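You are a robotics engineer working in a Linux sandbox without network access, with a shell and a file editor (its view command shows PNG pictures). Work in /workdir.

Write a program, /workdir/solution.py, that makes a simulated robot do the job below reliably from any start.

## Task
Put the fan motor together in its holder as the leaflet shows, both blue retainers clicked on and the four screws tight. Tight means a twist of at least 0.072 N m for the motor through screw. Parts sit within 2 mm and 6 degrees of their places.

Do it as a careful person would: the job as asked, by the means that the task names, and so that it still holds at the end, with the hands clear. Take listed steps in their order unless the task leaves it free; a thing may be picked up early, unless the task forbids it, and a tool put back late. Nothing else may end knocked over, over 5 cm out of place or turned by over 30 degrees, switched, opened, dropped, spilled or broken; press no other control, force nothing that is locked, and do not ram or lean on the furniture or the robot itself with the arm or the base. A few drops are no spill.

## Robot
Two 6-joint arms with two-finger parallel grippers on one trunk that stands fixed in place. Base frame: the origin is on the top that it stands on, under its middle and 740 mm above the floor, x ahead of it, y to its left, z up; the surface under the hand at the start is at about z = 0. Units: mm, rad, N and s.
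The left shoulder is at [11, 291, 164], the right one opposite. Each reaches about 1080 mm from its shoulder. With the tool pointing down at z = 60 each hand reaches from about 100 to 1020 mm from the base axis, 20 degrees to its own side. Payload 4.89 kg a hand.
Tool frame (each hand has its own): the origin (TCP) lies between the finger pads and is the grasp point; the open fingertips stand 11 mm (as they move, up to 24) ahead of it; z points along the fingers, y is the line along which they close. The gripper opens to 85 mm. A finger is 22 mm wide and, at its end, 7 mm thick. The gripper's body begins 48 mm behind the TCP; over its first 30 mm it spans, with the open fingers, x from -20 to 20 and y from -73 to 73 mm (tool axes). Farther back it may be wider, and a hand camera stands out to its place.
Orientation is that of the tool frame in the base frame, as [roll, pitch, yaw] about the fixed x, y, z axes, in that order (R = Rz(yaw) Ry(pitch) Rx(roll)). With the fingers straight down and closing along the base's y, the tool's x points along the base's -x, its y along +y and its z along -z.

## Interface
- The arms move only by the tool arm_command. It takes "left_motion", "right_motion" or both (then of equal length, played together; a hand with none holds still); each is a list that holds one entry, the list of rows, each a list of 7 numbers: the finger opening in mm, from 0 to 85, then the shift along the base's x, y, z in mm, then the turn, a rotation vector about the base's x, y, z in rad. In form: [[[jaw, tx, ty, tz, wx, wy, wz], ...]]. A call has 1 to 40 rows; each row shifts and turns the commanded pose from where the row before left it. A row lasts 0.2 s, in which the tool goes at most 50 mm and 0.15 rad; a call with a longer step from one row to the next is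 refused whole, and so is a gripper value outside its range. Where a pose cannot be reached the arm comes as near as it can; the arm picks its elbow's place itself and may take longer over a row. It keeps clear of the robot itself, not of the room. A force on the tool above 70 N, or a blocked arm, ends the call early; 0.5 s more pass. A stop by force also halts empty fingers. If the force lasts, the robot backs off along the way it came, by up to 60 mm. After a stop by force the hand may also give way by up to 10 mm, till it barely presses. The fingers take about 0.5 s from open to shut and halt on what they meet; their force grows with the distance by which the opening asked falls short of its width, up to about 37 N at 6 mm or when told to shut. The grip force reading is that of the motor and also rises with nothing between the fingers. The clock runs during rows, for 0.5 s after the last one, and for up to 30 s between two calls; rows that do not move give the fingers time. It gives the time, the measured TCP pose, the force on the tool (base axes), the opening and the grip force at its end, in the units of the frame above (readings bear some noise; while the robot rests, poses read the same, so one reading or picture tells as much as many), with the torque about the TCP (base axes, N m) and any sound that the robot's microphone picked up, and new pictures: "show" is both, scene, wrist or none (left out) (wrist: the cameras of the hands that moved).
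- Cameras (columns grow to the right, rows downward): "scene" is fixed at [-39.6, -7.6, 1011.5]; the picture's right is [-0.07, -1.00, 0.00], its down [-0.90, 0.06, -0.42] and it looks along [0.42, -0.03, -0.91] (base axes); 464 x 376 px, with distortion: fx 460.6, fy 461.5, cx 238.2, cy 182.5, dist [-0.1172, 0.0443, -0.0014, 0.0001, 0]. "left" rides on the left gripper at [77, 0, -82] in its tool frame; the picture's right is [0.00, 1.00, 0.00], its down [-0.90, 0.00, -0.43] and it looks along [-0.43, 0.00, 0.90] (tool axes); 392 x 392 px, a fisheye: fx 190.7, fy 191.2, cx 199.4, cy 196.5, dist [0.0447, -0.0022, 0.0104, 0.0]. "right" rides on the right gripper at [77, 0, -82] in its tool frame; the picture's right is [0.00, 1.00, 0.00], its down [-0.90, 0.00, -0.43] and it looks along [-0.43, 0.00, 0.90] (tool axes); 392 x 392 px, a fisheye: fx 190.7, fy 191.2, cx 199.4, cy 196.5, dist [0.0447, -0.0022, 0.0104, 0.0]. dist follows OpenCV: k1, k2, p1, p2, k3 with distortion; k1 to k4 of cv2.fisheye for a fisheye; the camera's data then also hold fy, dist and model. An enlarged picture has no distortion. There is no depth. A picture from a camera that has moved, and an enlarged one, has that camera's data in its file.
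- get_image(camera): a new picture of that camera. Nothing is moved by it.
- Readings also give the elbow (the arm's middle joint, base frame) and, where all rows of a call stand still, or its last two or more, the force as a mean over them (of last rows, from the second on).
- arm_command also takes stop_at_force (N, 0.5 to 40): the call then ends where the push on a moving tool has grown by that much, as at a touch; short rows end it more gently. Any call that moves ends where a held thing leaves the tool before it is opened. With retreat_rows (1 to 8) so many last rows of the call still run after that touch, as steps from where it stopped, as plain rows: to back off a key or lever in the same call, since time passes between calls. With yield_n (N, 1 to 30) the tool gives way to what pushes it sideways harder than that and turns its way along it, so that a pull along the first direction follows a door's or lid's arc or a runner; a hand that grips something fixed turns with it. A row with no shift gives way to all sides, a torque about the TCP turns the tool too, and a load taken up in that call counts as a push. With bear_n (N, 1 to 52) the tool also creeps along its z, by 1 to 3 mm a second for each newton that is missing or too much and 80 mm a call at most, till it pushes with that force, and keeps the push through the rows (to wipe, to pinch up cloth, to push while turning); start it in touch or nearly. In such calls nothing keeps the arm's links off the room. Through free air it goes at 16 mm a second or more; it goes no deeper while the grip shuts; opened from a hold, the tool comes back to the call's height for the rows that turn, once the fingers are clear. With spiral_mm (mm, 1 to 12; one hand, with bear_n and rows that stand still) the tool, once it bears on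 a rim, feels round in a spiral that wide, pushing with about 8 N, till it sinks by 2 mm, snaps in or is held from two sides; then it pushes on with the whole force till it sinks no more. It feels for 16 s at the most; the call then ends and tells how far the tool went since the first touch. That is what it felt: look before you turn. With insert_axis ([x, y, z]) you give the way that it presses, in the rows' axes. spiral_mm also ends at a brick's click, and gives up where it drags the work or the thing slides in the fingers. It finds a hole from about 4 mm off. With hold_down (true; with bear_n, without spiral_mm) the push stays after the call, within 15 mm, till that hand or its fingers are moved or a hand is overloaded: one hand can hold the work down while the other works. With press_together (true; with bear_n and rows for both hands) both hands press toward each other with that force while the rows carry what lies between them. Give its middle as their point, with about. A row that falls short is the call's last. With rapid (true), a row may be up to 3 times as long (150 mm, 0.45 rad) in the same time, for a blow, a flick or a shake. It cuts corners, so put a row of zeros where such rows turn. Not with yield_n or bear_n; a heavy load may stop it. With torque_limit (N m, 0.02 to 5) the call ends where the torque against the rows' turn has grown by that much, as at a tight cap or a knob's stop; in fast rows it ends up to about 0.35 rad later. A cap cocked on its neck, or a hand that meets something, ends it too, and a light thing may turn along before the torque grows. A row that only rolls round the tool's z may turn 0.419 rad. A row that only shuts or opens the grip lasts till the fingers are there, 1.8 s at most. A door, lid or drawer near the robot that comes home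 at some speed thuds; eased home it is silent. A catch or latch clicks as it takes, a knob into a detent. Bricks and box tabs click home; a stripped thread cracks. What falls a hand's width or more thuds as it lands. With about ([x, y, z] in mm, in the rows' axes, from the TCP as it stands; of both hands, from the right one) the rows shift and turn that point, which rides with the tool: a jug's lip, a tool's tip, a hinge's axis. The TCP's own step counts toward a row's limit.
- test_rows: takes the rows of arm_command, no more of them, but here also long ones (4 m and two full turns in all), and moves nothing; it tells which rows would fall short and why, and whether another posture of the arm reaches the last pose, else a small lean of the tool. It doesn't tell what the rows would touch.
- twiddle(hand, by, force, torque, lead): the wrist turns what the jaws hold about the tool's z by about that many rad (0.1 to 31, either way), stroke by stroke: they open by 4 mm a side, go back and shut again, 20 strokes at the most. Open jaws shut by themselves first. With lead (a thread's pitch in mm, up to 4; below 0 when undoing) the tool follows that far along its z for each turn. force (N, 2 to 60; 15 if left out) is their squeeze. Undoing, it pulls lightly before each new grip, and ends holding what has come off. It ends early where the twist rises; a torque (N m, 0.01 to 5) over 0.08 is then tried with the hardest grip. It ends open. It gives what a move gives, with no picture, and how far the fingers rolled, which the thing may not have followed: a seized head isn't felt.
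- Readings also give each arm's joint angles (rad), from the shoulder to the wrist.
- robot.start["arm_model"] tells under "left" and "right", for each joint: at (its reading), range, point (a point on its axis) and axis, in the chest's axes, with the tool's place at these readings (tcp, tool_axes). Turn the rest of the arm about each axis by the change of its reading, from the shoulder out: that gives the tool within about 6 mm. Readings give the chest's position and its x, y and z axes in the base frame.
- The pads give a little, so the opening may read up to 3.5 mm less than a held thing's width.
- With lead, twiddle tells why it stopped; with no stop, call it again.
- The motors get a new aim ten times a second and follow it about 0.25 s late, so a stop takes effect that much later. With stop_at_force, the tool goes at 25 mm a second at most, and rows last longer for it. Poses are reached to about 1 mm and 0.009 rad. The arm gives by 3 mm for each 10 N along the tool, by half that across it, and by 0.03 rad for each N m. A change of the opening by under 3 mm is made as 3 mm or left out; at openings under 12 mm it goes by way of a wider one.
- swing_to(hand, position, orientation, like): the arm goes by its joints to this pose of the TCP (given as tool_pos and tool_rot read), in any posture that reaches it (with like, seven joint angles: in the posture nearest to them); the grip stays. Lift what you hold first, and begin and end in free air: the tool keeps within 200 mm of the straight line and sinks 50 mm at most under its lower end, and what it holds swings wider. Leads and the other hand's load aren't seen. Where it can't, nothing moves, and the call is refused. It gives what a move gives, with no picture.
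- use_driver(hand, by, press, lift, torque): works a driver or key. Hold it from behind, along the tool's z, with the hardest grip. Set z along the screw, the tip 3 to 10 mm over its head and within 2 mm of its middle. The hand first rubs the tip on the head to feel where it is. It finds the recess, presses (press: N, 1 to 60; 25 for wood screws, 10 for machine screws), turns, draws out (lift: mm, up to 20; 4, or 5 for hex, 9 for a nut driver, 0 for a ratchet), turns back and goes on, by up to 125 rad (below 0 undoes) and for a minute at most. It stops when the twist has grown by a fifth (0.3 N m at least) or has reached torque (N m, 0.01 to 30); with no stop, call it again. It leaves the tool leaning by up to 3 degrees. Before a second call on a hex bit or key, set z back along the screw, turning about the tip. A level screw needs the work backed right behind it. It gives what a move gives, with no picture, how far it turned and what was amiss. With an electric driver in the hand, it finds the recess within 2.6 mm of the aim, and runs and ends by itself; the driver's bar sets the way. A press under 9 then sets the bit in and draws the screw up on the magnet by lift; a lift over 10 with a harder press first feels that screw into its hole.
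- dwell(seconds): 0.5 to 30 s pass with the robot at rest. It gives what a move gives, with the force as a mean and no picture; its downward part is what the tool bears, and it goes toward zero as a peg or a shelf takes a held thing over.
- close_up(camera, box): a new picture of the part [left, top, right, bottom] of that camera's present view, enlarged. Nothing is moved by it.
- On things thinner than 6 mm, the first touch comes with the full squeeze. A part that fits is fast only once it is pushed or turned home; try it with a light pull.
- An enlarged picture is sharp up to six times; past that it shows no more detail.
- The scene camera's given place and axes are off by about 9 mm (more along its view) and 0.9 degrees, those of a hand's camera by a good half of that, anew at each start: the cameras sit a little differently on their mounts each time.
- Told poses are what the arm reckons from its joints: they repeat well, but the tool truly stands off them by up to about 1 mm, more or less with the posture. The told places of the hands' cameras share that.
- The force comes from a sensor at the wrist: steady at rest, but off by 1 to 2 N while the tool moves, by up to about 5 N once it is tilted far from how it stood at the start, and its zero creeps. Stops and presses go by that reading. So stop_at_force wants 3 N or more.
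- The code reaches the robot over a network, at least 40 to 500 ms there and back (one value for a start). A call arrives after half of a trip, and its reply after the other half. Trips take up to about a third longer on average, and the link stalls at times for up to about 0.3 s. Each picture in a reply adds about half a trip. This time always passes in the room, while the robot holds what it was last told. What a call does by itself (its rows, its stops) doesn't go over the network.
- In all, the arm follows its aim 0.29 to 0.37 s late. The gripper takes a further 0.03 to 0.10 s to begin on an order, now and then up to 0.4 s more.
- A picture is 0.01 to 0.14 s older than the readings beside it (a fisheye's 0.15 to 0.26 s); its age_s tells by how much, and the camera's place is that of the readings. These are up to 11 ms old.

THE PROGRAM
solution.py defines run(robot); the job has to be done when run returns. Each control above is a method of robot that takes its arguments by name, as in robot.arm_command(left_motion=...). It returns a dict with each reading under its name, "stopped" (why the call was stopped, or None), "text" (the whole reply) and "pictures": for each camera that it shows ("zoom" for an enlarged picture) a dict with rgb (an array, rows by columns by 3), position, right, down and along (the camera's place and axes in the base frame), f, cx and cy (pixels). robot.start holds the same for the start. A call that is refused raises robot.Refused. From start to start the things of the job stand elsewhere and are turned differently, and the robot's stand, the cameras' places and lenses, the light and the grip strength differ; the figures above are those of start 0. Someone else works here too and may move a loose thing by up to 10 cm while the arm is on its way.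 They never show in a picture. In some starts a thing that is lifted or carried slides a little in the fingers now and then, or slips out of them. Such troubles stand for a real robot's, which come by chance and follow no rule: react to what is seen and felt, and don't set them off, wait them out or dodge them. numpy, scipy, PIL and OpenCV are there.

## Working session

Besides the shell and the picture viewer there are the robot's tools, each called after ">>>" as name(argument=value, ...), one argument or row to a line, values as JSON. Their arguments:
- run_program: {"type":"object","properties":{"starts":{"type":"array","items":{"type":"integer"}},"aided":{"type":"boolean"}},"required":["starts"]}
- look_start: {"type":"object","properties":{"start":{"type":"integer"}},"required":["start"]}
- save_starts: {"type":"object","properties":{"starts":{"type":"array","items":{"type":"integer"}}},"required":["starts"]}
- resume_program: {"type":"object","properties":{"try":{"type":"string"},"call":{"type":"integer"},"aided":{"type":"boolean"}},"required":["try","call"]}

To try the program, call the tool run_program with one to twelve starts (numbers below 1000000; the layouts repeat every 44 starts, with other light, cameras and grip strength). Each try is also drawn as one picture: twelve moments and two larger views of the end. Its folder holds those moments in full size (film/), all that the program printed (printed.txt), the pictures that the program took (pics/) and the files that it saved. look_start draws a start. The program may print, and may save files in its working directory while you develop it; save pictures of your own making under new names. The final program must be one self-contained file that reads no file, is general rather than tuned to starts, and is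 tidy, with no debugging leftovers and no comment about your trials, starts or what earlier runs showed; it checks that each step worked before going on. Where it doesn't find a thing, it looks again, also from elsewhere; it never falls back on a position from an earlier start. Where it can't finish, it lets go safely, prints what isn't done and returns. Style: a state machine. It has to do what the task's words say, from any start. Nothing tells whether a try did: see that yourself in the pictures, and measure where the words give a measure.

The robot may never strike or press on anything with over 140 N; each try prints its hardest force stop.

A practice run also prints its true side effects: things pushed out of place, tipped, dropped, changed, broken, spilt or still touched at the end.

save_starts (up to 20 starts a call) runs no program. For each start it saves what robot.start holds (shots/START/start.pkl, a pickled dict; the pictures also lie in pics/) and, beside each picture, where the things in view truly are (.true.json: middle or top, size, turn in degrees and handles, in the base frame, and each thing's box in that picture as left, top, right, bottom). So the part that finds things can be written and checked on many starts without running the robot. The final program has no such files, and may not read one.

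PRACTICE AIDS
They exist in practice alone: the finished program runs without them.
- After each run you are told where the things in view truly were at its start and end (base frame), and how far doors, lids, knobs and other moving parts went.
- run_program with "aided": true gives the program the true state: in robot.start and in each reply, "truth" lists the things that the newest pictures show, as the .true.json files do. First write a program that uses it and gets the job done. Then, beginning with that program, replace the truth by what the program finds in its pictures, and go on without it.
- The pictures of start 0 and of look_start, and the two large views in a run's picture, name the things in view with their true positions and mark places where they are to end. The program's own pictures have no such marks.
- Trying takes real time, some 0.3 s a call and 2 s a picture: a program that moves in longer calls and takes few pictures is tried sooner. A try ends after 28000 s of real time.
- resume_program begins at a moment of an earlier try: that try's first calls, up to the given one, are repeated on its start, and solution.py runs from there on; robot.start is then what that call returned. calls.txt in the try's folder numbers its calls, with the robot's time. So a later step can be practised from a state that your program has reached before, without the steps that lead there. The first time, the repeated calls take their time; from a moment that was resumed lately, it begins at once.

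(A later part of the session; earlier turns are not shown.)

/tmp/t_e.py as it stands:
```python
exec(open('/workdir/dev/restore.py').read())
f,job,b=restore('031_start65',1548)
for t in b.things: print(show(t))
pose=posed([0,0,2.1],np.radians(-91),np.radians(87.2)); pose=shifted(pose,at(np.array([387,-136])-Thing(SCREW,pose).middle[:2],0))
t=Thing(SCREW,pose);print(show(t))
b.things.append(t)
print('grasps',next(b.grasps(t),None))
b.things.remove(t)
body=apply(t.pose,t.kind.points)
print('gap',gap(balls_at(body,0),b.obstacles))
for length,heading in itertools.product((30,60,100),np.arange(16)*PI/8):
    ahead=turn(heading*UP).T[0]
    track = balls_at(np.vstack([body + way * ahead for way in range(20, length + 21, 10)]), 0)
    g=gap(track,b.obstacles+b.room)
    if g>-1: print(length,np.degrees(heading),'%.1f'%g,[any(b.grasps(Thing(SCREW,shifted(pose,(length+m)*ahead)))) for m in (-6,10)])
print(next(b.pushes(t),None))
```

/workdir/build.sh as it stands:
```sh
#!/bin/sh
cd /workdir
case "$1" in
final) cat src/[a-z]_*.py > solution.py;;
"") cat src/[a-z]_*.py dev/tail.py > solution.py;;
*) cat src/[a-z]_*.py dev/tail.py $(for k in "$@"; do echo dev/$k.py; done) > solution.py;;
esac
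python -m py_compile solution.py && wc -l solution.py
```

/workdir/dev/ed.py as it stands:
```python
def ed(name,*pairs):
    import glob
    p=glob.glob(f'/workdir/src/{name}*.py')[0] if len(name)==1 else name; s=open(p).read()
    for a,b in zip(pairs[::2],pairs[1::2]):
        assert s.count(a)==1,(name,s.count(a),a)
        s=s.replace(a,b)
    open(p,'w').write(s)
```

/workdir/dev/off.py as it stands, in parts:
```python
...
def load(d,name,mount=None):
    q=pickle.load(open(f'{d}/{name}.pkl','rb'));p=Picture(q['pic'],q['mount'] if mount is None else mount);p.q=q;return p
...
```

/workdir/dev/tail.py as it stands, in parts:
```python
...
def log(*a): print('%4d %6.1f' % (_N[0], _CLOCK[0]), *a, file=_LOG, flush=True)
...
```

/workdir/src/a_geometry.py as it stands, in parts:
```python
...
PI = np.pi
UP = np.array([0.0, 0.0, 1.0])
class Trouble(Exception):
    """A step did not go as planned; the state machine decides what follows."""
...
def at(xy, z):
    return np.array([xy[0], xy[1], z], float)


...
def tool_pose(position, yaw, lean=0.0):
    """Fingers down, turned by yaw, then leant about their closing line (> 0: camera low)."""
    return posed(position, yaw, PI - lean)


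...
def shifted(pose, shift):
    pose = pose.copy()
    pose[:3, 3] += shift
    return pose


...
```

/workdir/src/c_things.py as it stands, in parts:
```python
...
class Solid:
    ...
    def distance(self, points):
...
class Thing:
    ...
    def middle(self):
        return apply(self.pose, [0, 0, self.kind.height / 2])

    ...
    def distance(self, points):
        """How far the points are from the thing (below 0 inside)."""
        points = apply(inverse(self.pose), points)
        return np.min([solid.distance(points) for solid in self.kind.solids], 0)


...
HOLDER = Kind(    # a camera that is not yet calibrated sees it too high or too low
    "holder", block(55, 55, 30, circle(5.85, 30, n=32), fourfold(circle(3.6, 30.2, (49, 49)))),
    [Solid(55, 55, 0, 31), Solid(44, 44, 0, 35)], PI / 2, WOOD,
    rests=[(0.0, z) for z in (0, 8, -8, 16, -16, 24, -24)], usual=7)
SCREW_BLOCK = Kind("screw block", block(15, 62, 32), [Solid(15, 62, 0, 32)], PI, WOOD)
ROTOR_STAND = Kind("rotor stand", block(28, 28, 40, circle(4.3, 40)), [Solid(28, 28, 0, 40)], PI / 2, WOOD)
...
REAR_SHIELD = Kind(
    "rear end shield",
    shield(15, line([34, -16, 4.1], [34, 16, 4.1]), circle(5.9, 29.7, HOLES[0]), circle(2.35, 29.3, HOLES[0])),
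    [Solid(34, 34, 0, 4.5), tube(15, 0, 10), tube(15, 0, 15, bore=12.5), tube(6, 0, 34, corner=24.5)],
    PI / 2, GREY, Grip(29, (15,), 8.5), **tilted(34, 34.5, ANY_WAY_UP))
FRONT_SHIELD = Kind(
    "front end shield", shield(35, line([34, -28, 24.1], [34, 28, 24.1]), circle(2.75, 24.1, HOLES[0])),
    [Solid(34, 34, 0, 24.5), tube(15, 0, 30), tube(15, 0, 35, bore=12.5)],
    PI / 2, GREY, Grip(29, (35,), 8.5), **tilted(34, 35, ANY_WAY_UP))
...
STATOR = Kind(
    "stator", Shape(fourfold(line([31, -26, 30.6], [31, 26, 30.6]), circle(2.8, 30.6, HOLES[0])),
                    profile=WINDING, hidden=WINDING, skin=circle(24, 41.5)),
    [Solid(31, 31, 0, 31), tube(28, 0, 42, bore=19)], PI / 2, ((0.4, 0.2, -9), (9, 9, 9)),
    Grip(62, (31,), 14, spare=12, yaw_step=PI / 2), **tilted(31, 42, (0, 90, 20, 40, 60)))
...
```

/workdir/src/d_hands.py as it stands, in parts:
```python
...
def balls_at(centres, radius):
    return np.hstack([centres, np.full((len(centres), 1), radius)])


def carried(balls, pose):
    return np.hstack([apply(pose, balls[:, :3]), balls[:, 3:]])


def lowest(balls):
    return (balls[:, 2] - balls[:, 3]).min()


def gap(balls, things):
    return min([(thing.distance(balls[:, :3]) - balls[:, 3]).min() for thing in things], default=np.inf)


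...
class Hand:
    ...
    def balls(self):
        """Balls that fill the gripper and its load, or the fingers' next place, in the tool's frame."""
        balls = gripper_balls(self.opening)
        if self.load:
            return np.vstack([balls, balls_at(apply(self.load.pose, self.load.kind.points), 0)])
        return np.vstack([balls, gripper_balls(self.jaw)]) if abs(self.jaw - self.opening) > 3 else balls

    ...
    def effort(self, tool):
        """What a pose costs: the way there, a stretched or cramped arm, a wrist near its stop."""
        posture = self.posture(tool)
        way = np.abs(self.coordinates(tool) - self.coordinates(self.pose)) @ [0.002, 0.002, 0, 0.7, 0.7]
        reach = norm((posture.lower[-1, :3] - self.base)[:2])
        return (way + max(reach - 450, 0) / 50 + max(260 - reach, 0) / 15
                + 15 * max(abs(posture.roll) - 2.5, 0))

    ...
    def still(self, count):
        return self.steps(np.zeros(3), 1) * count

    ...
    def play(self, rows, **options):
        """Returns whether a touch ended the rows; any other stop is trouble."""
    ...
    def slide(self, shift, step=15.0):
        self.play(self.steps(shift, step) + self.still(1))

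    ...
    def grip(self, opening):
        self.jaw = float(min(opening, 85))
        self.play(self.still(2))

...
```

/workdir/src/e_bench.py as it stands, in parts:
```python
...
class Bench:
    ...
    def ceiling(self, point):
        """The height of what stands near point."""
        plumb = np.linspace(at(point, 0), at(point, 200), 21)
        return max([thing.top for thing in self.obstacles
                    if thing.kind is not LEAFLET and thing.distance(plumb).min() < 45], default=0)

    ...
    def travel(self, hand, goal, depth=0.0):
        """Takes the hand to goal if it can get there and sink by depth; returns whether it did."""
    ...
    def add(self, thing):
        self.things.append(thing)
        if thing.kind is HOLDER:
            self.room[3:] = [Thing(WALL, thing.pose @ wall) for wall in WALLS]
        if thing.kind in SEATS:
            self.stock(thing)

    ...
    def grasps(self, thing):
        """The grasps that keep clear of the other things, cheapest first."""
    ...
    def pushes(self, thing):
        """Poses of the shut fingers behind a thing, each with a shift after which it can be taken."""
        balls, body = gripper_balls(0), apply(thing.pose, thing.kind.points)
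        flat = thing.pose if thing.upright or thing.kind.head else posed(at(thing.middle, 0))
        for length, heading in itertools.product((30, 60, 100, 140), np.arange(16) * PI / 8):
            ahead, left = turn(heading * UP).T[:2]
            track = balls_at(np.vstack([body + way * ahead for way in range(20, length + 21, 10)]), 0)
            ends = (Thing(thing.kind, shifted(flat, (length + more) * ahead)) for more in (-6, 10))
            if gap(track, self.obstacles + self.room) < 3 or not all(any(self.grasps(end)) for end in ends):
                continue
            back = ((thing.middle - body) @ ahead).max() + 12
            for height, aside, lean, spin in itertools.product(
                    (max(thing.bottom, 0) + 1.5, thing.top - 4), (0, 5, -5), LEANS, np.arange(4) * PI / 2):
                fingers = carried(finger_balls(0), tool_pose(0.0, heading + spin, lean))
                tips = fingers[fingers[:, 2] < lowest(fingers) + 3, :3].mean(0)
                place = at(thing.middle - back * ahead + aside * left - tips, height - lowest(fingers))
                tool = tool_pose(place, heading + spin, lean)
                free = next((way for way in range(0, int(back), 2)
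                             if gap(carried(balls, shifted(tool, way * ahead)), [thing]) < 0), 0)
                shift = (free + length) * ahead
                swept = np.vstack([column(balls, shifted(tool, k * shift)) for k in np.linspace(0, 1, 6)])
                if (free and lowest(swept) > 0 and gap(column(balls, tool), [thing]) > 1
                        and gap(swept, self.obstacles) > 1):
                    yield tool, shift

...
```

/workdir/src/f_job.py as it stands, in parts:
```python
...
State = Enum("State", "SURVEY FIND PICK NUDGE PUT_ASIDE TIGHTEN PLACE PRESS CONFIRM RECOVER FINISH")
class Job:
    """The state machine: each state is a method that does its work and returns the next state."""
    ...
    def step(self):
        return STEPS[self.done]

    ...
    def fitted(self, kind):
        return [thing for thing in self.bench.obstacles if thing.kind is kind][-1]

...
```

```bash
cd /workdir && export OMP_NUM_THREADS=1 && python - <<'EOF'
exec(open('/workdir/dev/ed.py').read())
ed('e','''        for length, heading in itertools.product((30, 60, 100, 140), np.arange(16) * PI / 8):
''','''        limits = {other: min(other.distance(body).min() - 1.5, 3) for other in self.obstacles + self.room}
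        for length, heading in itertools.product((30, 60, 100, 140), np.arange(16) * PI / 8):
''','''            track = balls_at(np.vstack([body + way * ahead for way in range(20, length + 21, 10)]), 0)
''','''            track = np.vstack([body + way * ahead for way in range(10, length + 21, 10)])
''','''            if gap(track, self.obstacles + self.room) < 3 or not all(any(self.grasps(end)) for end in ends):
''','''            if (any(other.distance(track).min() < limit for other, limit in limits.items())
                    or not all(any(self.grasps(end)) for end in ends)):
''')
EOF
timeout 300 python dev/t_flip.py 29; python /tmp/t_e.py | tail -5; cat > dev/topple2.py <<'EOF'


# ======================================================== development only: topple the big parts within the job
_DID = set(); _RNG = [None]; _place = Job.place; _find = Job.find
def _toppling(job):
    bench, hand, kind = job.bench, job.hand, job.step.kind
    if _RNG[0] is None: _RNG[0] = np.random.default_rng(int(np.asarray(job.robot.start['pictures']['scene']['rgb'], float).sum()) % 100000)
    r = _RNG[0]
    if kind not in (REAR_SHIELD, STATOR, FRONT_SHIELD) or kind in _DID: return _place(job)
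    _DID.add(kind)
    mode = r.choice(['edge', 'tumble'])
    for _ in range(200):
        if mode == 'edge':
            fix = job.fitted(HOLDER if r.random() < 0.75 else ROTOR_STAND if r.random() < 0.5 else SCREW_BLOCK)
            a = r.random() * 2 * PI; d = np.array([np.cos(a), np.sin(a), 0]); s = fix.kind.solids[0]
            xy = fix.pose[:3, 3] + d * (min(s.half_x / abs(d[0]), s.half_y / abs(d[1])) + r.uniform(-45, 15))
            lean, z = 0.0, bench.ceiling(xy) + r.uniform(15, 30)
        else:
            xy = np.array([r.uniform(230, 430), r.uniform(-250, 250), 0])
            if gap(balls_at(xy[None] + 5 * UP, 0), bench.obstacles) < 55: continue
            lean, z = -np.radians(r.uniform(70, 100)), r.uniform(40, 80)
        tool = tool_pose(at(xy, 100), r.random() * 2 * PI, lean)
        tool = shifted(tool, at(xy[:2] - Thing(kind, tool @ hand.load.pose).middle[:2], z - lowest(carried(hand.balls(), tool))))
        if bench.effort(hand, tool, hand.balls()) < 10 and bench.travel(hand, tool): break
    else: return _place(job)
    log('INJECT topple', kind.name, mode, xy, np.degrees(lean), z)
    hand.load = None; job.offered = True
    hand.grip(85 if kind is STATOR else 55); hand.play(hand.still(5)); hand.slide(70 * UP)
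    raise Trouble(f"the {kind.name} slipped out (injected)")
Job.place = _toppling
Job.find = lambda job: State.FINISH if job.done >= 10 else _find(job)
EOF
./build.sh topple2
```

```text
29 [484.0, -169.0, 18.0] 10s ['NUDGE to [ 485. -134.   17.]', 'OK']
100 90.0 3.1 [False, True]
100 112.5 10.9 [True, True]
100 135.0 17.0 [True, True]
100 180.0 1.4 [True, True]
None
1958 solution.py
```

>>> run_program(
  starts=[98,99,100,101,102,103,104,105,106,107],
  aided=true,
)

```text
start 98: the program ran to its end; ended at 1682 s after 797 calls; force stops 0; side effects: none; picture: runs/033_start98/film.png
truly, at the start (base frame, mm): rear end shield middle [130.0, -9.0, 17.0], turned 78.0 degrees; wound stator middle [324.0, 61.0, 21.0], turned 54.0 degrees; front end shield middle [316.0, 186.0, 18.0], turned 15.0 degrees; motor rotor middle [460.0, -81.0, 17.0], turned -142.0 degrees; black spacer sleeve middle [464.0, -207.0, 5.0], turned 72.0 degrees; oil felt ring middle [228.0, -55.0, 5.0], turned -141.0 degrees; bronze bush middle [244.0, 32.0, 6.0], turned -77.0 degrees; red thrust washer middle [288.0, -406.0, 2.0], turned -83.0 degrees; oil felt ring middle [148.0, -100.0, 5.0], turned 17.0 degrees; bronze bush middle [277.0, -272.0, 6.0], turned -124.0 degrees; red thrust washer middle [345.0, -291.0, 2.0], turned -68.0 degrees; blue bearing retainer middle [94.0, -250.0, 5.0], turned -148.0 degrees; blue bearing retainer middle [234.0, -193.0, 5.0], turned -148.0 degrees; motor through screw middle [410.0, -240.0, 30.0], turned -90.0 degrees; motor through screw middle [410.0, -270.0, 30.0], turned -90.0 degrees; motor through screw middle [410.0, -300.0, 30.0], turned -90.0 degrees
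truly, at the end (base frame, mm): rear end shield middle [320.0, -75.0, 47.0], turned 90.0 degrees; wound stator middle [320.0, -76.0, 70.0], turned -180.0 degrees; front end shield middle [320.0, -76.0, 94.0], turned -180.0 degrees; motor rotor middle [321.0, -75.0, 86.0], turned -158.0 degrees; black spacer sleeve middle [320.0, -76.0, 86.0], turned 70.0 degrees; oil felt ring middle [320.0, -75.0, 45.0], turned -144.0 degrees; bronze bush middle [321.0, -75.0, 46.0], turned -82.0 degrees; red thrust washer middle [321.0, -75.0, 93.0], turned -85.0 degrees; oil felt ring middle [148.0, -100.0, 5.0], turned 17.0 degrees; bronze bush middle [277.0, -272.0, 6.0], turned -124.0 degrees; red thrust washer middle [321.0, -75.0, 56.0], turned -112.0 degrees; blue bearing retainer middle [94.0, -250.0, 5.0], turned -148.0 degrees; blue bearing retainer middle [320.0, -75.0, 51.0], turned -147.0 degrees; motor through screw middle [410.0, -240.0, 30.0], turned -90.0 degrees; motor through screw middle [410.0, -270.0, 30.0], turned -90.0 degrees; motor through screw middle [410.0, -300.0, 30.0], turned -90.0 degrees
place: the rear end shield slipped out (injected)
confirm: the rear end shield does not sit in its place
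pick: the rear end shield is not where the fingers took it
press: the felt ring did not go home
place: the stator slipped out (injected)
confirm: the stator does not sit in its place
place: the front end shield slipped out (injected)
confirm: the front end shield does not sit in its place
not done: screw
not done: screw
not done: screw
not done: screw
not done: driver
not done: bush
not done: felt ring
not done: retainer

start 99: the program ran to its end; ended at 1797 s after 991 calls; force stops 0; side effects: none; picture: runs/033_start99/film.png
truly, at the start (base frame, mm): rear end shield middle [202.0, 201.0, 17.0], turned -137.0 degrees; wound stator middle [447.0, 416.0, 21.0], turned -15.0 degrees; front end shield middle [283.0, 409.0, 18.0], turned 142.0 degrees; motor rotor middle [416.0, 116.0, 17.0], turned 168.0 degrees; black spacer sleeve middle [437.0, 9.0, 5.0], turned 164.0 degrees; oil felt ring middle [371.0, 249.0, 5.0], turned -171.0 degrees; red thrust washer middle [356.0, -127.0, 2.0], turned -123.0 degrees; oil felt ring middle [354.0, -21.0, 5.0], turned -102.0 degrees; bronze bush middle [409.0, 76.0, 6.0], turned 139.0 degrees; red thrust washer middle [457.0, -109.0, 2.0], turned -100.0 degrees; blue bearing retainer middle [200.0, -1.0, 5.0], turned -157.0 degrees; blue bearing retainer middle [242.0, -100.0, 5.0], turned 178.0 degrees; motor through screw middle [410.0, -90.0, 30.0], turned -90.0 degrees; motor through screw middle [410.0, -120.0, 30.0], turned -90.0 degrees; motor through screw middle [410.0, -150.0, 30.0], turned -90.0 degrees; motor through screw middle [410.0, -180.0, 30.0], turned -90.0 degrees
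truly, at the end (base frame, mm): rear end shield middle [319.0, 75.0, 47.0], turned 0.0 degrees; wound stator middle [319.0, 75.0, 70.0], turned 0.0 degrees; front end shield middle [319.0, 75.0, 94.0], turned 0.0 degrees; motor rotor middle [320.0, 75.0, 86.0], turned 112.0 degrees; black spacer sleeve middle [319.0, 75.0, 86.0], turned 151.0 degrees; oil felt ring middle [320.0, 75.0, 45.0], turned -172.0 degrees; red thrust washer middle [319.0, 75.0, 56.0], turned -135.0 degrees; oil felt ring middle [354.0, -21.0, 5.0], turned -102.0 degrees; red thrust washer middle [320.0, 75.0, 93.0], turned -99.0 degrees; blue bearing retainer middle [319.0, 75.0, 51.0], turned -157.0 degrees; blue bearing retainer middle [242.0, -100.0, 5.0], turned 178.0 degrees; motor through screw middle [410.0, -90.0, 30.0], turned -90.0 degrees; motor through screw middle [410.0, -120.0, 30.0], turned -90.0 degrees; motor through screw middle [410.0, -150.0, 30.0], turned -90.0 degrees; motor through screw middle [410.0, -180.0, 30.0], turned -90.0 degrees; electric cross screwdriver middle [419.0, -285.0, 159.0], turned -90.0 degrees
place: the rear end shield slipped out (injected)
confirm: the rear end shield does not sit in its place
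place: the stator slipped out (injected)
confirm: the stator does not sit in its place
place: the front end shield slipped out (injected)
confirm: the front end shield does not sit in its place
pick: the front end shield is not where the fingers took it
not done: screw
not done: screw
not done: screw
not done: screw
not done: driver
not done: bush
not done: felt ring
not done: retainer

start 100: the program ran to its end; ended at 1695 s after 840 calls; force stops 0; side effects: none; picture: runs/033_start100/film.png
truly, at the start (base frame, mm): rear end shield middle [442.0, 62.0, 17.0], turned -169.0 degrees; wound stator middle [183.0, 59.0, 21.0], turned -21.0 degrees; front end shield middle [536.0, 292.0, 18.0], turned -34.0 degrees; motor rotor middle [321.0, 76.0, 17.0], turned -97.0 degrees; black spacer sleeve middle [358.0, 133.0, 5.0], turned 8.0 degrees; oil felt ring middle [430.0, -115.0, 5.0], turned -74.0 degrees; bronze bush middle [261.0, -258.0, 6.0], turned -100.0 degrees; red thrust washer middle [166.0, -258.0, 2.0], turned -122.0 degrees; oil felt ring middle [292.0, -158.0, 5.0], turned 43.0 degrees; bronze bush middle [461.0, -25.0, 6.0], turned 24.0 degrees; red thrust washer middle [301.0, -245.0, 2.0], turned -87.0 degrees; blue bearing retainer middle [218.0, -299.0, 5.0], turned -67.0 degrees; blue bearing retainer middle [519.0, -298.0, 5.0], turned 127.0 degrees; motor through screw middle [410.0, -190.0, 30.0], turned -90.0 degrees; motor through screw middle [410.0, -220.0, 30.0], turned -90.0 degrees; motor through screw middle [410.0, -250.0, 30.0], turned -90.0 degrees
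truly, at the end (base frame, mm): rear end shield middle [320.0, -25.0, 47.0], turned 90.0 degrees; wound stator middle [320.0, -26.0, 70.0], turned -90.0 degrees; front end shield middle [320.0, -26.0, 94.0], turned -180.0 degrees; motor rotor middle [320.0, -25.0, 86.0], turned -33.0 degrees; black spacer sleeve middle [320.0, -26.0, 86.0], turned -11.0 degrees; oil felt ring middle [430.0, -115.0, 5.0], turned -74.0 degrees; bronze bush middle [261.0, -258.0, 6.0], turned -100.0 degrees; red thrust washer middle [320.0, -25.0, 93.0], turned -74.0 degrees; oil felt ring middle [320.0, -25.0, 45.0], turned 60.0 degrees; bronze bush middle [320.0, -25.0, 46.0], turned 23.0 degrees; red thrust washer middle [320.0, -25.0, 56.0], turned -89.0 degrees; blue bearing retainer middle [218.0, -299.0, 5.0], turned -67.0 degrees; blue bearing retainer middle [320.0, -25.0, 51.0], turned 127.0 degrees; motor through screw middle [410.0, -190.0, 30.0], turned -90.0 degrees; motor through screw middle [410.0, -220.0, 30.0], turned -90.0 degrees; motor through screw middle [410.0, -250.0, 30.0], turned -90.0 degrees
place: the rear end shield slipped out (injected)
confirm: the rear end shield does not sit in its place
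place: the stator slipped out (injected)
confirm: the stator does not sit in its place
place: the front end shield slipped out (injected)
confirm: the front end shield does not sit in its place
pick: the front end shield is no longer where it was seen
not done: screw
not done: screw
not done: screw
not done: screw
not done: driver
not done: bush
not done: felt ring
not done: retainer

start 101: the program crashed; ended at 137 s after 75 calls; force stops 0; side effects: none; picture: runs/033_start101/film.png
truly, at the start (base frame, mm): rear end shield middle [337.0, 70.0, 17.0], turned 160.0 degrees; wound stator middle [171.0, 330.0, 21.0], turned 165.0 degrees; front end shield middle [422.0, 266.0, 18.0], turned 20.0 degrees; motor rotor middle [374.0, -35.0, 17.0], turned -58.0 degrees; black spacer sleeve middle [111.0, -135.0, 5.0], turned -110.0 degrees; oil felt ring middle [264.0, -161.0, 5.0], turned 129.0 degrees; bronze bush middle [238.0, -117.0, 6.0], turned -69.0 degrees; red thrust washer middle [107.0, -251.0, 2.0], turned -118.0 degrees; oil felt ring middle [237.0, 175.0, 5.0], turned 171.0 degrees; bronze bush middle [221.0, -160.0, 6.0], turned 47.0 degrees; red thrust washer middle [226.0, -232.0, 2.0], turned -92.0 degrees; blue bearing retainer middle [242.0, 58.0, 5.0], turned -56.0 degrees; blue bearing retainer middle [397.0, -59.0, 5.0], turned 78.0 degrees; motor through screw middle [310.0, -190.0, 30.0], turned -90.0 degrees; motor through screw middle [310.0, -220.0, 30.0], turned -90.0 degrees; motor through screw middle [310.0, -250.0, 30.0], turned -90.0 degrees
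truly, at the end (base frame, mm): rear end shield middle [337.0, 70.0, 17.0], turned 160.0 degrees; wound stator middle [171.0, 330.0, 21.0], turned 165.0 degrees; front end shield middle [422.0, 266.0, 18.0], turned 20.0 degrees; motor rotor middle [374.0, -35.0, 17.0], turned -58.0 degrees; black spacer sleeve middle [111.0, -135.0, 5.0], turned -110.0 degrees; oil felt ring middle [264.0, -161.0, 5.0], turned 129.0 degrees; bronze bush middle [238.0, -117.0, 6.0], turned -69.0 degrees; red thrust washer middle [107.0, -251.0, 2.0], turned -118.0 degrees; oil felt ring middle [237.0, 175.0, 5.0], turned 171.0 degrees; bronze bush middle [221.0, -160.0, 6.0], turned 47.0 degrees; red thrust washer middle [226.0, -232.0, 2.0], turned -92.0 degrees; blue bearing retainer middle [242.0, 58.0, 5.0], turned -56.0 degrees; blue bearing retainer middle [397.0, -59.0, 5.0], turned 78.0 degrees; motor through screw middle [310.0, -190.0, 30.0], turned -90.0 degrees; motor through screw middle [310.0, -220.0, 30.0], turned -90.0 degrees; motor through screw middle [310.0, -250.0, 30.0], turned -90.0 degrees
Traceback (most recent call last):
  File "solution.py", line 1924, in run
    try: job.run()
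         ~~~~~~~^^
  File "solution.py", line 1616, in run
    state = getattr(self, state.name.lower())()
  File "solution.py", line 1873, in g
    try: r = f(*a, **k)
             ~^^^^^^^^^
  File "solution.py", line 1668, in survey
    bench.search(self.wanted)
    ~~~~~~~~~~~~^^^^^^^^^^^^^
  File "solution.py", line 1257, in search
    self.recognise(self.tiles[n], wanted)
    ~~~~~~~~~~~~~~^^^^^^^^^^^^^^^^^^^^^^^
  File "solution.py", line 1237, in recognise
    if seen := thing if sure else self.seek(kind, thing.middle, 15, [0]):
                                  ~~~~~~~~~^^^^^^^^^^^^^^^^^^^^^^^^^^^^^
  File "solution.py", line 1873, in g
    try: r = f(*a, **k)
             ~^^^^^^^^^
  File "solution.py", line 1217, in seek
    return next((thing for thing in locate(pictures, kind, point, half, floors) if thing.score > 0.45
                                    ~~~~~~^^^^^^^^^^^^^^^^^^^^^^^^^^^^^^^^^^^^^
  File "solution.py", line 1905, in locate
    r = _locate(pictures, kind, *a)
  File "solution.py", line 669, in locate
    for thing in spot(picture, kind, centre, half, [(tilt, z + floor)]):
                 ~~~~^^^^^^^^^^^^^^^^^^^^^^^^^^^^^^^^^^^^^^^^^^^^^^^^^^
  File "solution.py", line 631, in spot
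    for score, pose in search(picture, kind.shape, poses, half + scale, scale, count):
                       ~~~~~~^^^^^^^^^^^^^^^^^^^^^^^^^^^^^^^^^^^^^^^^^^^^^^^^^^^^^^^^
  File "solution.py", line 321, in search
    n, eye, centre = int(half / scale), picture.eye, apply(poses[0], shape.middle)
                                                           ~~~~~^^^
IndexError: list index out of range

start 102: the program crashed; ended at 143 s after 79 calls; force stops 0; side effects: none; picture: runs/033_start102/film.png
truly, at the start (base frame, mm): rear end shield middle [238.0, -53.0, 17.0], turned 21.0 degrees; wound stator middle [431.0, 205.0, 21.0], turned 84.0 degrees; front end shield middle [113.0, 121.0, 18.0], turned -10.0 degrees; motor rotor middle [482.0, 296.0, 17.0], turned 104.0 degrees; black spacer sleeve middle [473.0, 30.0, 5.0], turned -50.0 degrees; oil felt ring middle [250.0, 186.0, 5.0], turned -123.0 degrees; bronze bush middle [464.0, -185.0, 6.0], turned 77.0 degrees; red thrust washer middle [348.0, -139.0, 2.0], turned -95.0 degrees; oil felt ring middle [491.0, -54.0, 5.0], turned -175.0 degrees; bronze bush middle [306.0, 270.0, 6.0], turned 111.0 degrees; red thrust washer middle [297.0, -249.0, 2.0], turned -96.0 degrees; blue bearing retainer middle [385.0, -21.0, 5.0], turned 31.0 degrees; blue bearing retainer middle [263.0, -293.0, 5.0], turned -175.0 degrees; motor through screw middle [410.0, -90.0, 30.0], turned -90.0 degrees; motor through screw middle [410.0, -120.0, 30.0], turned -90.0 degrees; motor through screw middle [410.0, -150.0, 30.0], turned -90.0 degrees
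truly, at the end (base frame, mm): rear end shield middle [238.0, -53.0, 17.0], turned 21.0 degrees; wound stator middle [431.0, 205.0, 21.0], turned 84.0 degrees; front end shield middle [113.0, 121.0, 18.0], turned -10.0 degrees; motor rotor middle [482.0, 296.0, 17.0], turned 104.0 degrees; black spacer sleeve middle [473.0, 30.0, 5.0], turned -50.0 degrees; oil felt ring middle [250.0, 186.0, 5.0], turned -123.0 degrees; bronze bush middle [464.0, -185.0, 6.0], turned 77.0 degrees; red thrust washer middle [348.0, -139.0, 2.0], turned -95.0 degrees; oil felt ring middle [491.0, -54.0, 5.0], turned -175.0 degrees; bronze bush middle [306.0, 270.0, 6.0], turned 111.0 degrees; red thrust washer middle [297.0, -249.0, 2.0], turned -96.0 degrees; blue bearing retainer middle [385.0, -21.0, 5.0], turned 31.0 degrees; blue bearing retainer middle [263.0, -293.0, 5.0], turned -175.0 degrees; motor through screw middle [410.0, -90.0, 30.0], turned -90.0 degrees; motor through screw middle [410.0, -120.0, 30.0], turned -90.0 degrees; motor through screw middle [410.0, -150.0, 30.0], turned -90.0 degrees
Traceback (most recent call last):
  File "solution.py", line 1924, in run
    try: job.run()
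         ~~~~~~~^^
  File "solution.py", line 1616, in run
    state = getattr(self, state.name.lower())()
  File "solution.py", line 1873, in g
    try: r = f(*a, **k)
             ~^^^^^^^^^
  File "solution.py", line 1668, in survey
    bench.search(self.wanted)
    ~~~~~~~~~~~~^^^^^^^^^^^^^
  File "solution.py", line 1257, in search
    self.recognise(self.tiles[n], wanted)
    ~~~~~~~~~~~~~~^^^^^^^^^^^^^^^^^^^^^^^
  File "solution.py", line 1237, in recognise
    if seen := thing if sure else self.seek(kind, thing.middle, 15, [0]):
                                  ~~~~~~~~~^^^^^^^^^^^^^^^^^^^^^^^^^^^^^
  File "solution.py", line 1873, in g
    try: r = f(*a, **k)
             ~^^^^^^^^^
  File "solution.py", line 1217, in seek
    return next((thing for thing in locate(pictures, kind, point, half, floors) if thing.score > 0.45
                                    ~~~~~~^^^^^^^^^^^^^^^^^^^^^^^^^^^^^^^^^^^^^
  File "solution.py", line 1905, in locate
    r = _locate(pictures, kind, *a)
  File "solution.py", line 669, in locate
    for thing in spot(picture, kind, centre, half, [(tilt, z + floor)]):
                 ~~~~^^^^^^^^^^^^^^^^^^^^^^^^^^^^^^^^^^^^^^^^^^^^^^^^^^
  File "solution.py", line 631, in spot
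    for score, pose in search(picture, kind.shape, poses, half + scale, scale, count):
                       ~~~~~~^^^^^^^^^^^^^^^^^^^^^^^^^^^^^^^^^^^^^^^^^^^^^^^^^^^^^^^^
  File "solution.py", line 321, in search
    n, eye, centre = int(half / scale), picture.eye, apply(poses[0], shape.middle)
                                                           ~~~~~^^^
IndexError: list index out of range

start 103: the program crashed; ended at 127 s after 69 calls; force stops 0; side effects: none; picture: runs/033_start103/film.png
truly, at the start (base frame, mm): rear end shield middle [310.0, 351.0, 17.0], turned -91.0 degrees; wound stator middle [365.0, 54.0, 21.0], turned 37.0 degrees; front end shield middle [71.0, 104.0, 18.0], turned -19.0 degrees; motor rotor middle [450.0, 156.0, 17.0], turned -154.0 degrees; black spacer sleeve middle [217.0, -276.0, 5.0], turned -53.0 degrees; oil felt ring middle [308.0, -152.0, 5.0], turned 41.0 degrees; bronze bush middle [404.0, -188.0, 6.0], turned 180.0 degrees; red thrust washer middle [295.0, -215.0, 2.0], turned -67.0 degrees; oil felt ring middle [371.0, -128.0, 5.0], turned 110.0 degrees; bronze bush middle [251.0, 79.0, 6.0], turned -89.0 degrees; red thrust washer middle [416.0, -247.0, 2.0], turned -51.0 degrees; blue bearing retainer middle [254.0, -361.0, 5.0], turned 178.0 degrees; blue bearing retainer middle [223.0, -178.0, 5.0], turned -39.0 degrees; motor through screw middle [360.0, -190.0, 30.0], turned -90.0 degrees; motor through screw middle [360.0, -220.0, 30.0], turned -90.0 degrees; motor through screw middle [360.0, -250.0, 30.0], turned -90.0 degrees
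truly, at the end (base frame, mm): rear end shield middle [310.0, 351.0, 17.0], turned -91.0 degrees; wound stator middle [365.0, 54.0, 21.0], turned 37.0 degrees; front end shield middle [71.0, 104.0, 18.0], turned -19.0 degrees; motor rotor middle [450.0, 156.0, 17.0], turned -154.0 degrees; oil felt ring middle [308.0, -152.0, 5.0], turned 41.0 degrees; bronze bush middle [404.0, -188.0, 6.0], turned 180.0 degrees; red thrust washer middle [295.0, -215.0, 2.0], turned -67.0 degrees; oil felt ring middle [371.0, -128.0, 5.0], turned 110.0 degrees; bronze bush middle [251.0, 79.0, 6.0], turned -89.0 degrees; red thrust washer middle [416.0, -247.0, 2.0], turned -51.0 degrees; blue bearing retainer middle [254.0, -361.0, 5.0], turned 178.0 degrees; blue bearing retainer middle [223.0, -178.0, 5.0], turned -39.0 degrees; motor through screw middle [360.0, -190.0, 30.0], turned -90.0 degrees; motor through screw middle [360.0, -220.0, 30.0], turned -90.0 degrees; motor through screw middle [360.0, -250.0, 30.0], turned -90.0 degrees; motor through screw middle [360.0, -280.0, 30.0], turned -90.0 degrees
Traceback (most recent call last):
  File "solution.py", line 1924, in run
    try: job.run()
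         ~~~~~~~^^
  File "solution.py", line 1616, in run
    state = getattr(self, state.name.lower())()
  File "solution.py", line 1873, in g
    try: r = f(*a, **k)
             ~^^^^^^^^^
  File "solution.py", line 1668, in survey
    bench.search(self.wanted)
    ~~~~~~~~~~~~^^^^^^^^^^^^^
  File "solution.py", line 1257, in search
    self.recognise(self.tiles[n], wanted)
    ~~~~~~~~~~~~~~^^^^^^^^^^^^^^^^^^^^^^^
  File "solution.py", line 1237, in recognise
    if seen := thing if sure else self.seek(kind, thing.middle, 15, [0]):
                                  ~~~~~~~~~^^^^^^^^^^^^^^^^^^^^^^^^^^^^^
  File "solution.py", line 1873, in g
    try: r = f(*a, **k)
             ~^^^^^^^^^
  File "solution.py", line 1217, in seek
    return next((thing for thing in locate(pictures, kind, point, half, floors) if thing.score > 0.45
                                    ~~~~~~^^^^^^^^^^^^^^^^^^^^^^^^^^^^^^^^^^^^^
  File "solution.py", line 1905, in locate
    r = _locate(pictures, kind, *a)
  File "solution.py", line 669, in locate
    for thing in spot(picture, kind, centre, half, [(tilt, z + floor)]):
                 ~~~~^^^^^^^^^^^^^^^^^^^^^^^^^^^^^^^^^^^^^^^^^^^^^^^^^^
  File "solution.py", line 631, in spot
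    for score, pose in search(picture, kind.shape, poses, half + scale, scale, count):
                       ~~~~~~^^^^^^^^^^^^^^^^^^^^^^^^^^^^^^^^^^^^^^^^^^^^^^^^^^^^^^^^
  File "solution.py", line 321, in search
    n, eye, centre = int(half / scale), picture.eye, apply(poses[0], shape.middle)
                                                           ~~~~~^^^
IndexError: list index out of range

start 104: the program crashed; ended at 130 s after 69 calls; force stops 0; side effects: none; picture: runs/033_start104/film.png
truly, at the start (base frame, mm): rear end shield middle [141.0, 42.0, 17.0], turned -178.0 degrees; wound stator middle [475.0, 383.0, 21.0], turned 154.0 degrees; front end shield middle [277.0, 393.0, 18.0], turned 107.0 degrees; motor rotor middle [427.0, 61.0, 17.0], turned 155.0 degrees; black spacer sleeve middle [480.0, -79.0, 5.0], turned -84.0 degrees; oil felt ring middle [296.0, -153.0, 5.0], turned -146.0 degrees; bronze bush middle [299.0, -292.0, 6.0], turned -79.0 degrees; red thrust washer middle [204.0, -162.0, 2.0], turned -125.0 degrees; oil felt ring middle [157.0, -95.0, 5.0], turned 4.0 degrees; bronze bush middle [173.0, -48.0, 6.0], turned 63.0 degrees; red thrust washer middle [269.0, -240.0, 2.0], turned -112.0 degrees; blue bearing retainer middle [326.0, -44.0, 5.0], turned -76.0 degrees; blue bearing retainer middle [271.0, -49.0, 5.0], turned 48.0 degrees; motor through screw middle [410.0, -90.0, 30.0], turned -90.0 degrees; motor through screw middle [410.0, -120.0, 30.0], turned -90.0 degrees; motor through screw middle [410.0, -150.0, 30.0], turned -90.0 degrees
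truly, at the end (base frame, mm): rear end shield middle [141.0, 42.0, 17.0], turned -178.0 degrees; wound stator middle [475.0, 383.0, 21.0], turned 154.0 degrees; front end shield middle [277.0, 393.0, 18.0], turned 107.0 degrees; motor rotor middle [427.0, 61.0, 17.0], turned 155.0 degrees; black spacer sleeve middle [480.0, -79.0, 5.0], turned -84.0 degrees; oil felt ring middle [296.0, -153.0, 5.0], turned -146.0 degrees; bronze bush middle [299.0, -292.0, 6.0], turned -79.0 degrees; red thrust washer middle [204.0, -162.0, 2.0], turned -125.0 degrees; oil felt ring middle [157.0, -95.0, 5.0], turned 4.0 degrees; bronze bush middle [173.0, -48.0, 6.0], turned 63.0 degrees; red thrust washer middle [269.0, -240.0, 2.0], turned -112.0 degrees; blue bearing retainer middle [326.0, -44.0, 5.0], turned -76.0 degrees; blue bearing retainer middle [271.0, -49.0, 5.0], turned 48.0 degrees; motor through screw middle [410.0, -90.0, 30.0], turned -90.0 degrees; motor through screw middle [410.0, -120.0, 30.0], turned -90.0 degrees; motor through screw middle [410.0, -150.0, 30.0], turned -90.0 degrees
Traceback (most recent call last):
  File "solution.py", line 1924, in run
    try: job.run()
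         ~~~~~~~^^
  File "solution.py", line 1616, in run
    state = getattr(self, state.name.lower())()
  File "solution.py", line 1873, in g
    try: r = f(*a, **k)
             ~^^^^^^^^^
  File "solution.py", line 1668, in survey
    bench.search(self.wanted)
    ~~~~~~~~~~~~^^^^^^^^^^^^^
  File "solution.py", line 1257, in search
    self.recognise(self.tiles[n], wanted)
    ~~~~~~~~~~~~~~^^^^^^^^^^^^^^^^^^^^^^^
  File "solution.py", line 1237, in recognise
    if seen := thing if sure else self.seek(kind, thing.middle, 15, [0]):
                                  ~~~~~~~~~^^^^^^^^^^^^^^^^^^^^^^^^^^^^^
  File "solution.py", line 1873, in g
    try: r = f(*a, **k)
             ~^^^^^^^^^
  File "solution.py", line 1217, in seek
    return next((thing for thing in locate(pictures, kind, point, half, floors) if thing.score > 0.45
                                    ~~~~~~^^^^^^^^^^^^^^^^^^^^^^^^^^^^^^^^^^^^^
  File "solution.py", line 1905, in locate
    r = _locate(pictures, kind, *a)
  File "solution.py", line 669, in locate
    for thing in spot(picture, kind, centre, half, [(tilt, z + floor)]):
                 ~~~~^^^^^^^^^^^^^^^^^^^^^^^^^^^^^^^^^^^^^^^^^^^^^^^^^^
  File "solution.py", line 631, in spot
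    for score, pose in search(picture, kind.shape, poses, half + scale, scale, count):
                       ~~~~~~^^^^^^^^^^^^^^^^^^^^^^^^^^^^^^^^^^^^^^^^^^^^^^^^^^^^^^^^
  File "solution.py", line 321, in search
    n, eye, centre = int(half / scale), picture.eye, apply(poses[0], shape.middle)
                                                           ~~~~~^^^
IndexError: list index out of range

start 105: the program crashed; ended at 127 s after 69 calls; force stops 0; side effects: none; picture: runs/033_start105/film.png
truly, at the start (base frame, mm): rear end shield middle [237.0, 158.0, 17.0], turned 11.0 degrees; wound stator middle [165.0, 27.0, 21.0], turned -105.0 degrees; front end shield middle [262.0, 339.0, 18.0], turned 165.0 degrees; motor rotor middle [416.0, 153.0, 17.0], turned 136.0 degrees; oil felt ring middle [305.0, 89.0, 5.0], turned -5.0 degrees; bronze bush middle [350.0, -224.0, 6.0], turned -6.0 degrees; red thrust washer middle [312.0, -229.0, 2.0], turned -106.0 degrees; oil felt ring middle [475.0, -97.0, 5.0], turned -76.0 degrees; bronze bush middle [417.0, 5.0, 6.0], turned -138.0 degrees; red thrust washer middle [274.0, -261.0, 2.0], turned -118.0 degrees; blue bearing retainer middle [214.0, -224.0, 5.0], turned 2.0 degrees; blue bearing retainer middle [426.0, -81.0, 5.0], turned 168.0 degrees; motor through screw middle [410.0, -190.0, 30.0], turned -90.0 degrees; motor through screw middle [410.0, -220.0, 30.0], turned -90.0 degrees; motor through screw middle [410.0, -250.0, 30.0], turned -90.0 degrees; motor through screw middle [410.0, -280.0, 30.0], turned -90.0 degrees
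truly, at the end (base frame, mm): rear end shield middle [237.0, 158.0, 17.0], turned 11.0 degrees; wound stator middle [165.0, 27.0, 21.0], turned -105.0 degrees; front end shield middle [262.0, 339.0, 18.0], turned 165.0 degrees; motor rotor middle [416.0, 153.0, 17.0], turned 136.0 degrees; black spacer sleeve middle [166.0, -377.0, 5.0], turned 33.0 degrees; oil felt ring middle [305.0, 89.0, 5.0], turned -5.0 degrees; bronze bush middle [350.0, -224.0, 6.0], turned -6.0 degrees; red thrust washer middle [312.0, -229.0, 2.0], turned -106.0 degrees; oil felt ring middle [475.0, -97.0, 5.0], turned -76.0 degrees; bronze bush middle [417.0, 5.0, 6.0], turned -138.0 degrees; red thrust washer middle [274.0, -261.0, 2.0], turned -118.0 degrees; blue bearing retainer middle [214.0, -224.0, 5.0], turned 2.0 degrees; blue bearing retainer middle [426.0, -81.0, 5.0], turned 168.0 degrees; motor through screw middle [410.0, -190.0, 30.0], turned -90.0 degrees; motor through screw middle [410.0, -220.0, 30.0], turned -90.0 degrees; motor through screw middle [410.0, -250.0, 30.0], turned -90.0 degrees
Traceback (most recent call last):
  File "solution.py", line 1924, in run
    try: job.run()
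         ~~~~~~~^^
  File "solution.py", line 1616, in run
    state = getattr(self, state.name.lower())()
  File "solution.py", line 1873, in g
    try: r = f(*a, **k)
             ~^^^^^^^^^
  File "solution.py", line 1668, in survey
    bench.search(self.wanted)
    ~~~~~~~~~~~~^^^^^^^^^^^^^
  File "solution.py", line 1257, in search
    self.recognise(self.tiles[n], wanted)
    ~~~~~~~~~~~~~~^^^^^^^^^^^^^^^^^^^^^^^
  File "solution.py", line 1237, in recognise
    if seen := thing if sure else self.seek(kind, thing.middle, 15, [0]):
                                  ~~~~~~~~~^^^^^^^^^^^^^^^^^^^^^^^^^^^^^
  File "solution.py", line 1873, in g
    try: r = f(*a, **k)
             ~^^^^^^^^^
  File "solution.py", line 1217, in seek
    return next((thing for thing in locate(pictures, kind, point, half, floors) if thing.score > 0.45
                                    ~~~~~~^^^^^^^^^^^^^^^^^^^^^^^^^^^^^^^^^^^^^
  File "solution.py", line 1905, in locate
    r = _locate(pictures, kind, *a)
  File "solution.py", line 669, in locate
    for thing in spot(picture, kind, centre, half, [(tilt, z + floor)]):
                 ~~~~^^^^^^^^^^^^^^^^^^^^^^^^^^^^^^^^^^^^^^^^^^^^^^^^^^
  File "solution.py", line 631, in spot
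    for score, pose in search(picture, kind.shape, poses, half + scale, scale, count):
                       ~~~~~~^^^^^^^^^^^^^^^^^^^^^^^^^^^^^^^^^^^^^^^^^^^^^^^^^^^^^^^^
  File "solution.py", line 321, in search
    n, eye, centre = int(half / scale), picture.eye, apply(poses[0], shape.middle)
                                                           ~~~~~^^^
IndexError: list index out of range

start 106: the program crashed; ended at 127 s after 69 calls; force stops 0; side effects: none; picture: runs/033_start106/film.png
truly, at the start (base frame, mm): rear end shield middle [120.0, 37.0, 17.0], turned -48.0 degrees; wound stator middle [418.0, 421.0, 21.0], turned -57.0 degrees; front end shield middle [279.0, 196.0, 18.0], turned 71.0 degrees; motor rotor middle [414.0, 221.0, 17.0], turned 177.0 degrees; black spacer sleeve middle [306.0, -15.0, 5.0], turned 2.0 degrees; oil felt ring middle [443.0, 119.0, 5.0], turned -19.0 degrees; bronze bush middle [374.0, -9.0, 6.0], turned 121.0 degrees; red thrust washer middle [212.0, -156.0, 2.0], turned -117.0 degrees; oil felt ring middle [200.0, -300.0, 5.0], turned 133.0 degrees; bronze bush middle [178.0, -230.0, 6.0], turned 58.0 degrees; red thrust washer middle [262.0, -153.0, 2.0], turned -76.0 degrees; blue bearing retainer middle [426.0, 60.0, 5.0], turned -33.0 degrees; blue bearing retainer middle [106.0, -108.0, 5.0], turned 152.0 degrees; motor through screw middle [360.0, -90.0, 30.0], turned -90.0 degrees; motor through screw middle [360.0, -120.0, 30.0], turned -90.0 degrees; motor through screw middle [360.0, -150.0, 30.0], turned -90.0 degrees
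truly, at the end (base frame, mm): rear end shield middle [120.0, 37.0, 17.0], turned -48.0 degrees; wound stator middle [418.0, 421.0, 21.0], turned -57.0 degrees; front end shield middle [279.0, 196.0, 18.0], turned 71.0 degrees; motor rotor middle [414.0, 221.0, 17.0], turned 177.0 degrees; black spacer sleeve middle [306.0, -15.0, 5.0], turned 2.0 degrees; oil felt ring middle [443.0, 119.0, 5.0], turned -19.0 degrees; bronze bush middle [374.0, -9.0, 6.0], turned 121.0 degrees; red thrust washer middle [212.0, -156.0, 2.0], turned -117.0 degrees; oil felt ring middle [200.0, -300.0, 5.0], turned 133.0 degrees; bronze bush middle [178.0, -230.0, 6.0], turned 58.0 degrees; red thrust washer middle [262.0, -153.0, 2.0], turned -76.0 degrees; blue bearing retainer middle [426.0, 60.0, 5.0], turned -33.0 degrees; blue bearing retainer middle [106.0, -108.0, 5.0], turned 152.0 degrees; motor through screw middle [360.0, -90.0, 30.0], turned -90.0 degrees; motor through screw middle [360.0, -120.0, 30.0], turned -90.0 degrees; motor through screw middle [360.0, -150.0, 30.0], turned -90.0 degrees
Traceback (most recent call last):
  File "solution.py", line 1924, in run
    try: job.run()
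         ~~~~~~~^^
  File "solution.py", line 1616, in run
    state = getattr(self, state.name.lower())()
  File "solution.py", line 1873, in g
    try: r = f(*a, **k)
             ~^^^^^^^^^
  File "solution.py", line 1668, in survey
    bench.search(self.wanted)
    ~~~~~~~~~~~~^^^^^^^^^^^^^
  File "solution.py", line 1257, in search
    self.recognise(self.tiles[n], wanted)
    ~~~~~~~~~~~~~~^^^^^^^^^^^^^^^^^^^^^^^
  File "solution.py", line 1237, in recognise
    if seen := thing if sure else self.seek(kind, thing.middle, 15, [0]):
                                  ~~~~~~~~~^^^^^^^^^^^^^^^^^^^^^^^^^^^^^
  File "solution.py", line 1873, in g
    try: r = f(*a, **k)
             ~^^^^^^^^^
  File "solution.py", line 1217, in seek
    return next((thing for thing in locate(pictures, kind, point, half, floors) if thing.score > 0.45
                                    ~~~~~~^^^^^^^^^^^^^^^^^^^^^^^^^^^^^^^^^^^^^
  File "solution.py", line 1905, in locate
    r = _locate(pictures, kind, *a)
  File "solution.py", line 669, in locate
    for thing in spot(picture, kind, centre, half, [(tilt, z + floor)]):
                 ~~~~^^^^^^^^^^^^^^^^^^^^^^^^^^^^^^^^^^^^^^^^^^^^^^^^^^
  File "solution.py", line 631, in spot
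    for score, pose in search(picture, kind.shape, poses, half + scale, scale, count):
                       ~~~~~~^^^^^^^^^^^^^^^^^^^^^^^^^^^^^^^^^^^^^^^^^^^^^^^^^^^^^^^^
  File "solution.py", line 321, in search
    n, eye, centre = int(half / scale), picture.eye, apply(poses[0], shape.middle)
                                                           ~~~~~^^^
IndexError: list index out of range

start 107: the program crashed; ended at 150 s after 85 calls; force stops 0; side effects: none; picture: runs/033_start107/film.png
truly, at the start (base frame, mm): rear end shield middle [170.0, 5.0, 17.0], turned -172.0 degrees; wound stator middle [280.0, 258.0, 21.0], turned 70.0 degrees; front end shield middle [273.0, 402.0, 18.0], turned 136.0 degrees; motor rotor middle [469.0, 56.0, 17.0], turned -19.0 degrees; black spacer sleeve middle [424.0, -49.0, 5.0], turned -87.0 degrees; oil felt ring middle [214.0, 167.0, 5.0], turned 125.0 degrees; bronze bush middle [339.0, 190.0, 6.0], turned -107.0 degrees; red thrust washer middle [188.0, -153.0, 2.0], turned -77.0 degrees; oil felt ring middle [496.0, -139.0, 5.0], turned -46.0 degrees; bronze bush middle [290.0, -250.0, 6.0], turned -84.0 degrees; red thrust washer middle [323.0, -246.0, 2.0], turned -100.0 degrees; blue bearing retainer middle [519.0, -270.0, 5.0], turned 24.0 degrees; blue bearing retainer middle [329.0, -69.0, 5.0], turned 44.0 degrees; motor through screw middle [410.0, -90.0, 30.0], turned -90.0 degrees; motor through screw middle [410.0, -120.0, 30.0], turned -90.0 degrees; motor through screw middle [410.0, -150.0, 30.0], turned -90.0 degrees
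truly, at the end (base frame, mm): rear end shield middle [170.0, 5.0, 17.0], turned -172.0 degrees; wound stator middle [280.0, 258.0, 21.0], turned 70.0 degrees; front end shield middle [273.0, 402.0, 18.0], turned 136.0 degrees; motor rotor middle [469.0, 56.0, 17.0], turned -19.0 degrees; black spacer sleeve middle [424.0, -49.0, 5.0], turned -87.0 degrees; oil felt ring middle [214.0, 167.0, 5.0], turned 125.0 degrees; bronze bush middle [339.0, 190.0, 6.0], turned -107.0 degrees; red thrust washer middle [188.0, -153.0, 2.0], turned -77.0 degrees; oil felt ring middle [496.0, -139.0, 5.0], turned -46.0 degrees; bronze bush middle [290.0, -250.0, 6.0], turned -84.0 degrees; red thrust washer middle [323.0, -246.0, 2.0], turned -100.0 degrees; blue bearing retainer middle [519.0, -270.0, 5.0], turned 24.0 degrees; blue bearing retainer middle [329.0, -69.0, 5.0], turned 44.0 degrees; motor through screw middle [410.0, -90.0, 30.0], turned -90.0 degrees; motor through screw middle [410.0, -120.0, 30.0], turned -90.0 degrees; motor through screw middle [410.0, -150.0, 30.0], turned -90.0 degrees
Traceback (most recent call last):
  File "solution.py", line 1924, in run
    try: job.run()
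         ~~~~~~~^^
  File "solution.py", line 1616, in run
    state = getattr(self, state.name.lower())()
  File "solution.py", line 1873, in g
    try: r = f(*a, **k)
             ~^^^^^^^^^
  File "solution.py", line 1668, in survey
    bench.search(self.wanted)
    ~~~~~~~~~~~~^^^^^^^^^^^^^
  File "solution.py", line 1257, in search
    self.recognise(self.tiles[n], wanted)
    ~~~~~~~~~~~~~~^^^^^^^^^^^^^^^^^^^^^^^
  File "solution.py", line 1237, in recognise
    if seen := thing if sure else self.seek(kind, thing.middle, 15, [0]):
                                  ~~~~~~~~~^^^^^^^^^^^^^^^^^^^^^^^^^^^^^
  File "solution.py", line 1873, in g
    try: r = f(*a, **k)
             ~^^^^^^^^^
  File "solution.py", line 1217, in seek
    return next((thing for thing in locate(pictures, kind, point, half, floors) if thing.score > 0.45
                                    ~~~~~~^^^^^^^^^^^^^^^^^^^^^^^^^^^^^^^^^^^^^
  File "solution.py", line 1905, in locate
    r = _locate(pictures, kind, *a)
  File "solution.py", line 669, in locate
    for thing in spot(picture, kind, centre, half, [(tilt, z + floor)]):
                 ~~~~^^^^^^^^^^^^^^^^^^^^^^^^^^^^^^^^^^^^^^^^^^^^^^^^^^
  File "solution.py", line 631, in spot
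    for score, pose in search(picture, kind.shape, poses, half + scale, scale, count):
                       ~~~~~~^^^^^^^^^^^^^^^^^^^^^^^^^^^^^^^^^^^^^^^^^^^^^^^^^^^^^^^^
  File "solution.py", line 321, in search
    n, eye, centre = int(half / scale), picture.eye, apply(poses[0], shape.middle)
                                                           ~~~~~^^^
IndexError: list index out of range
```

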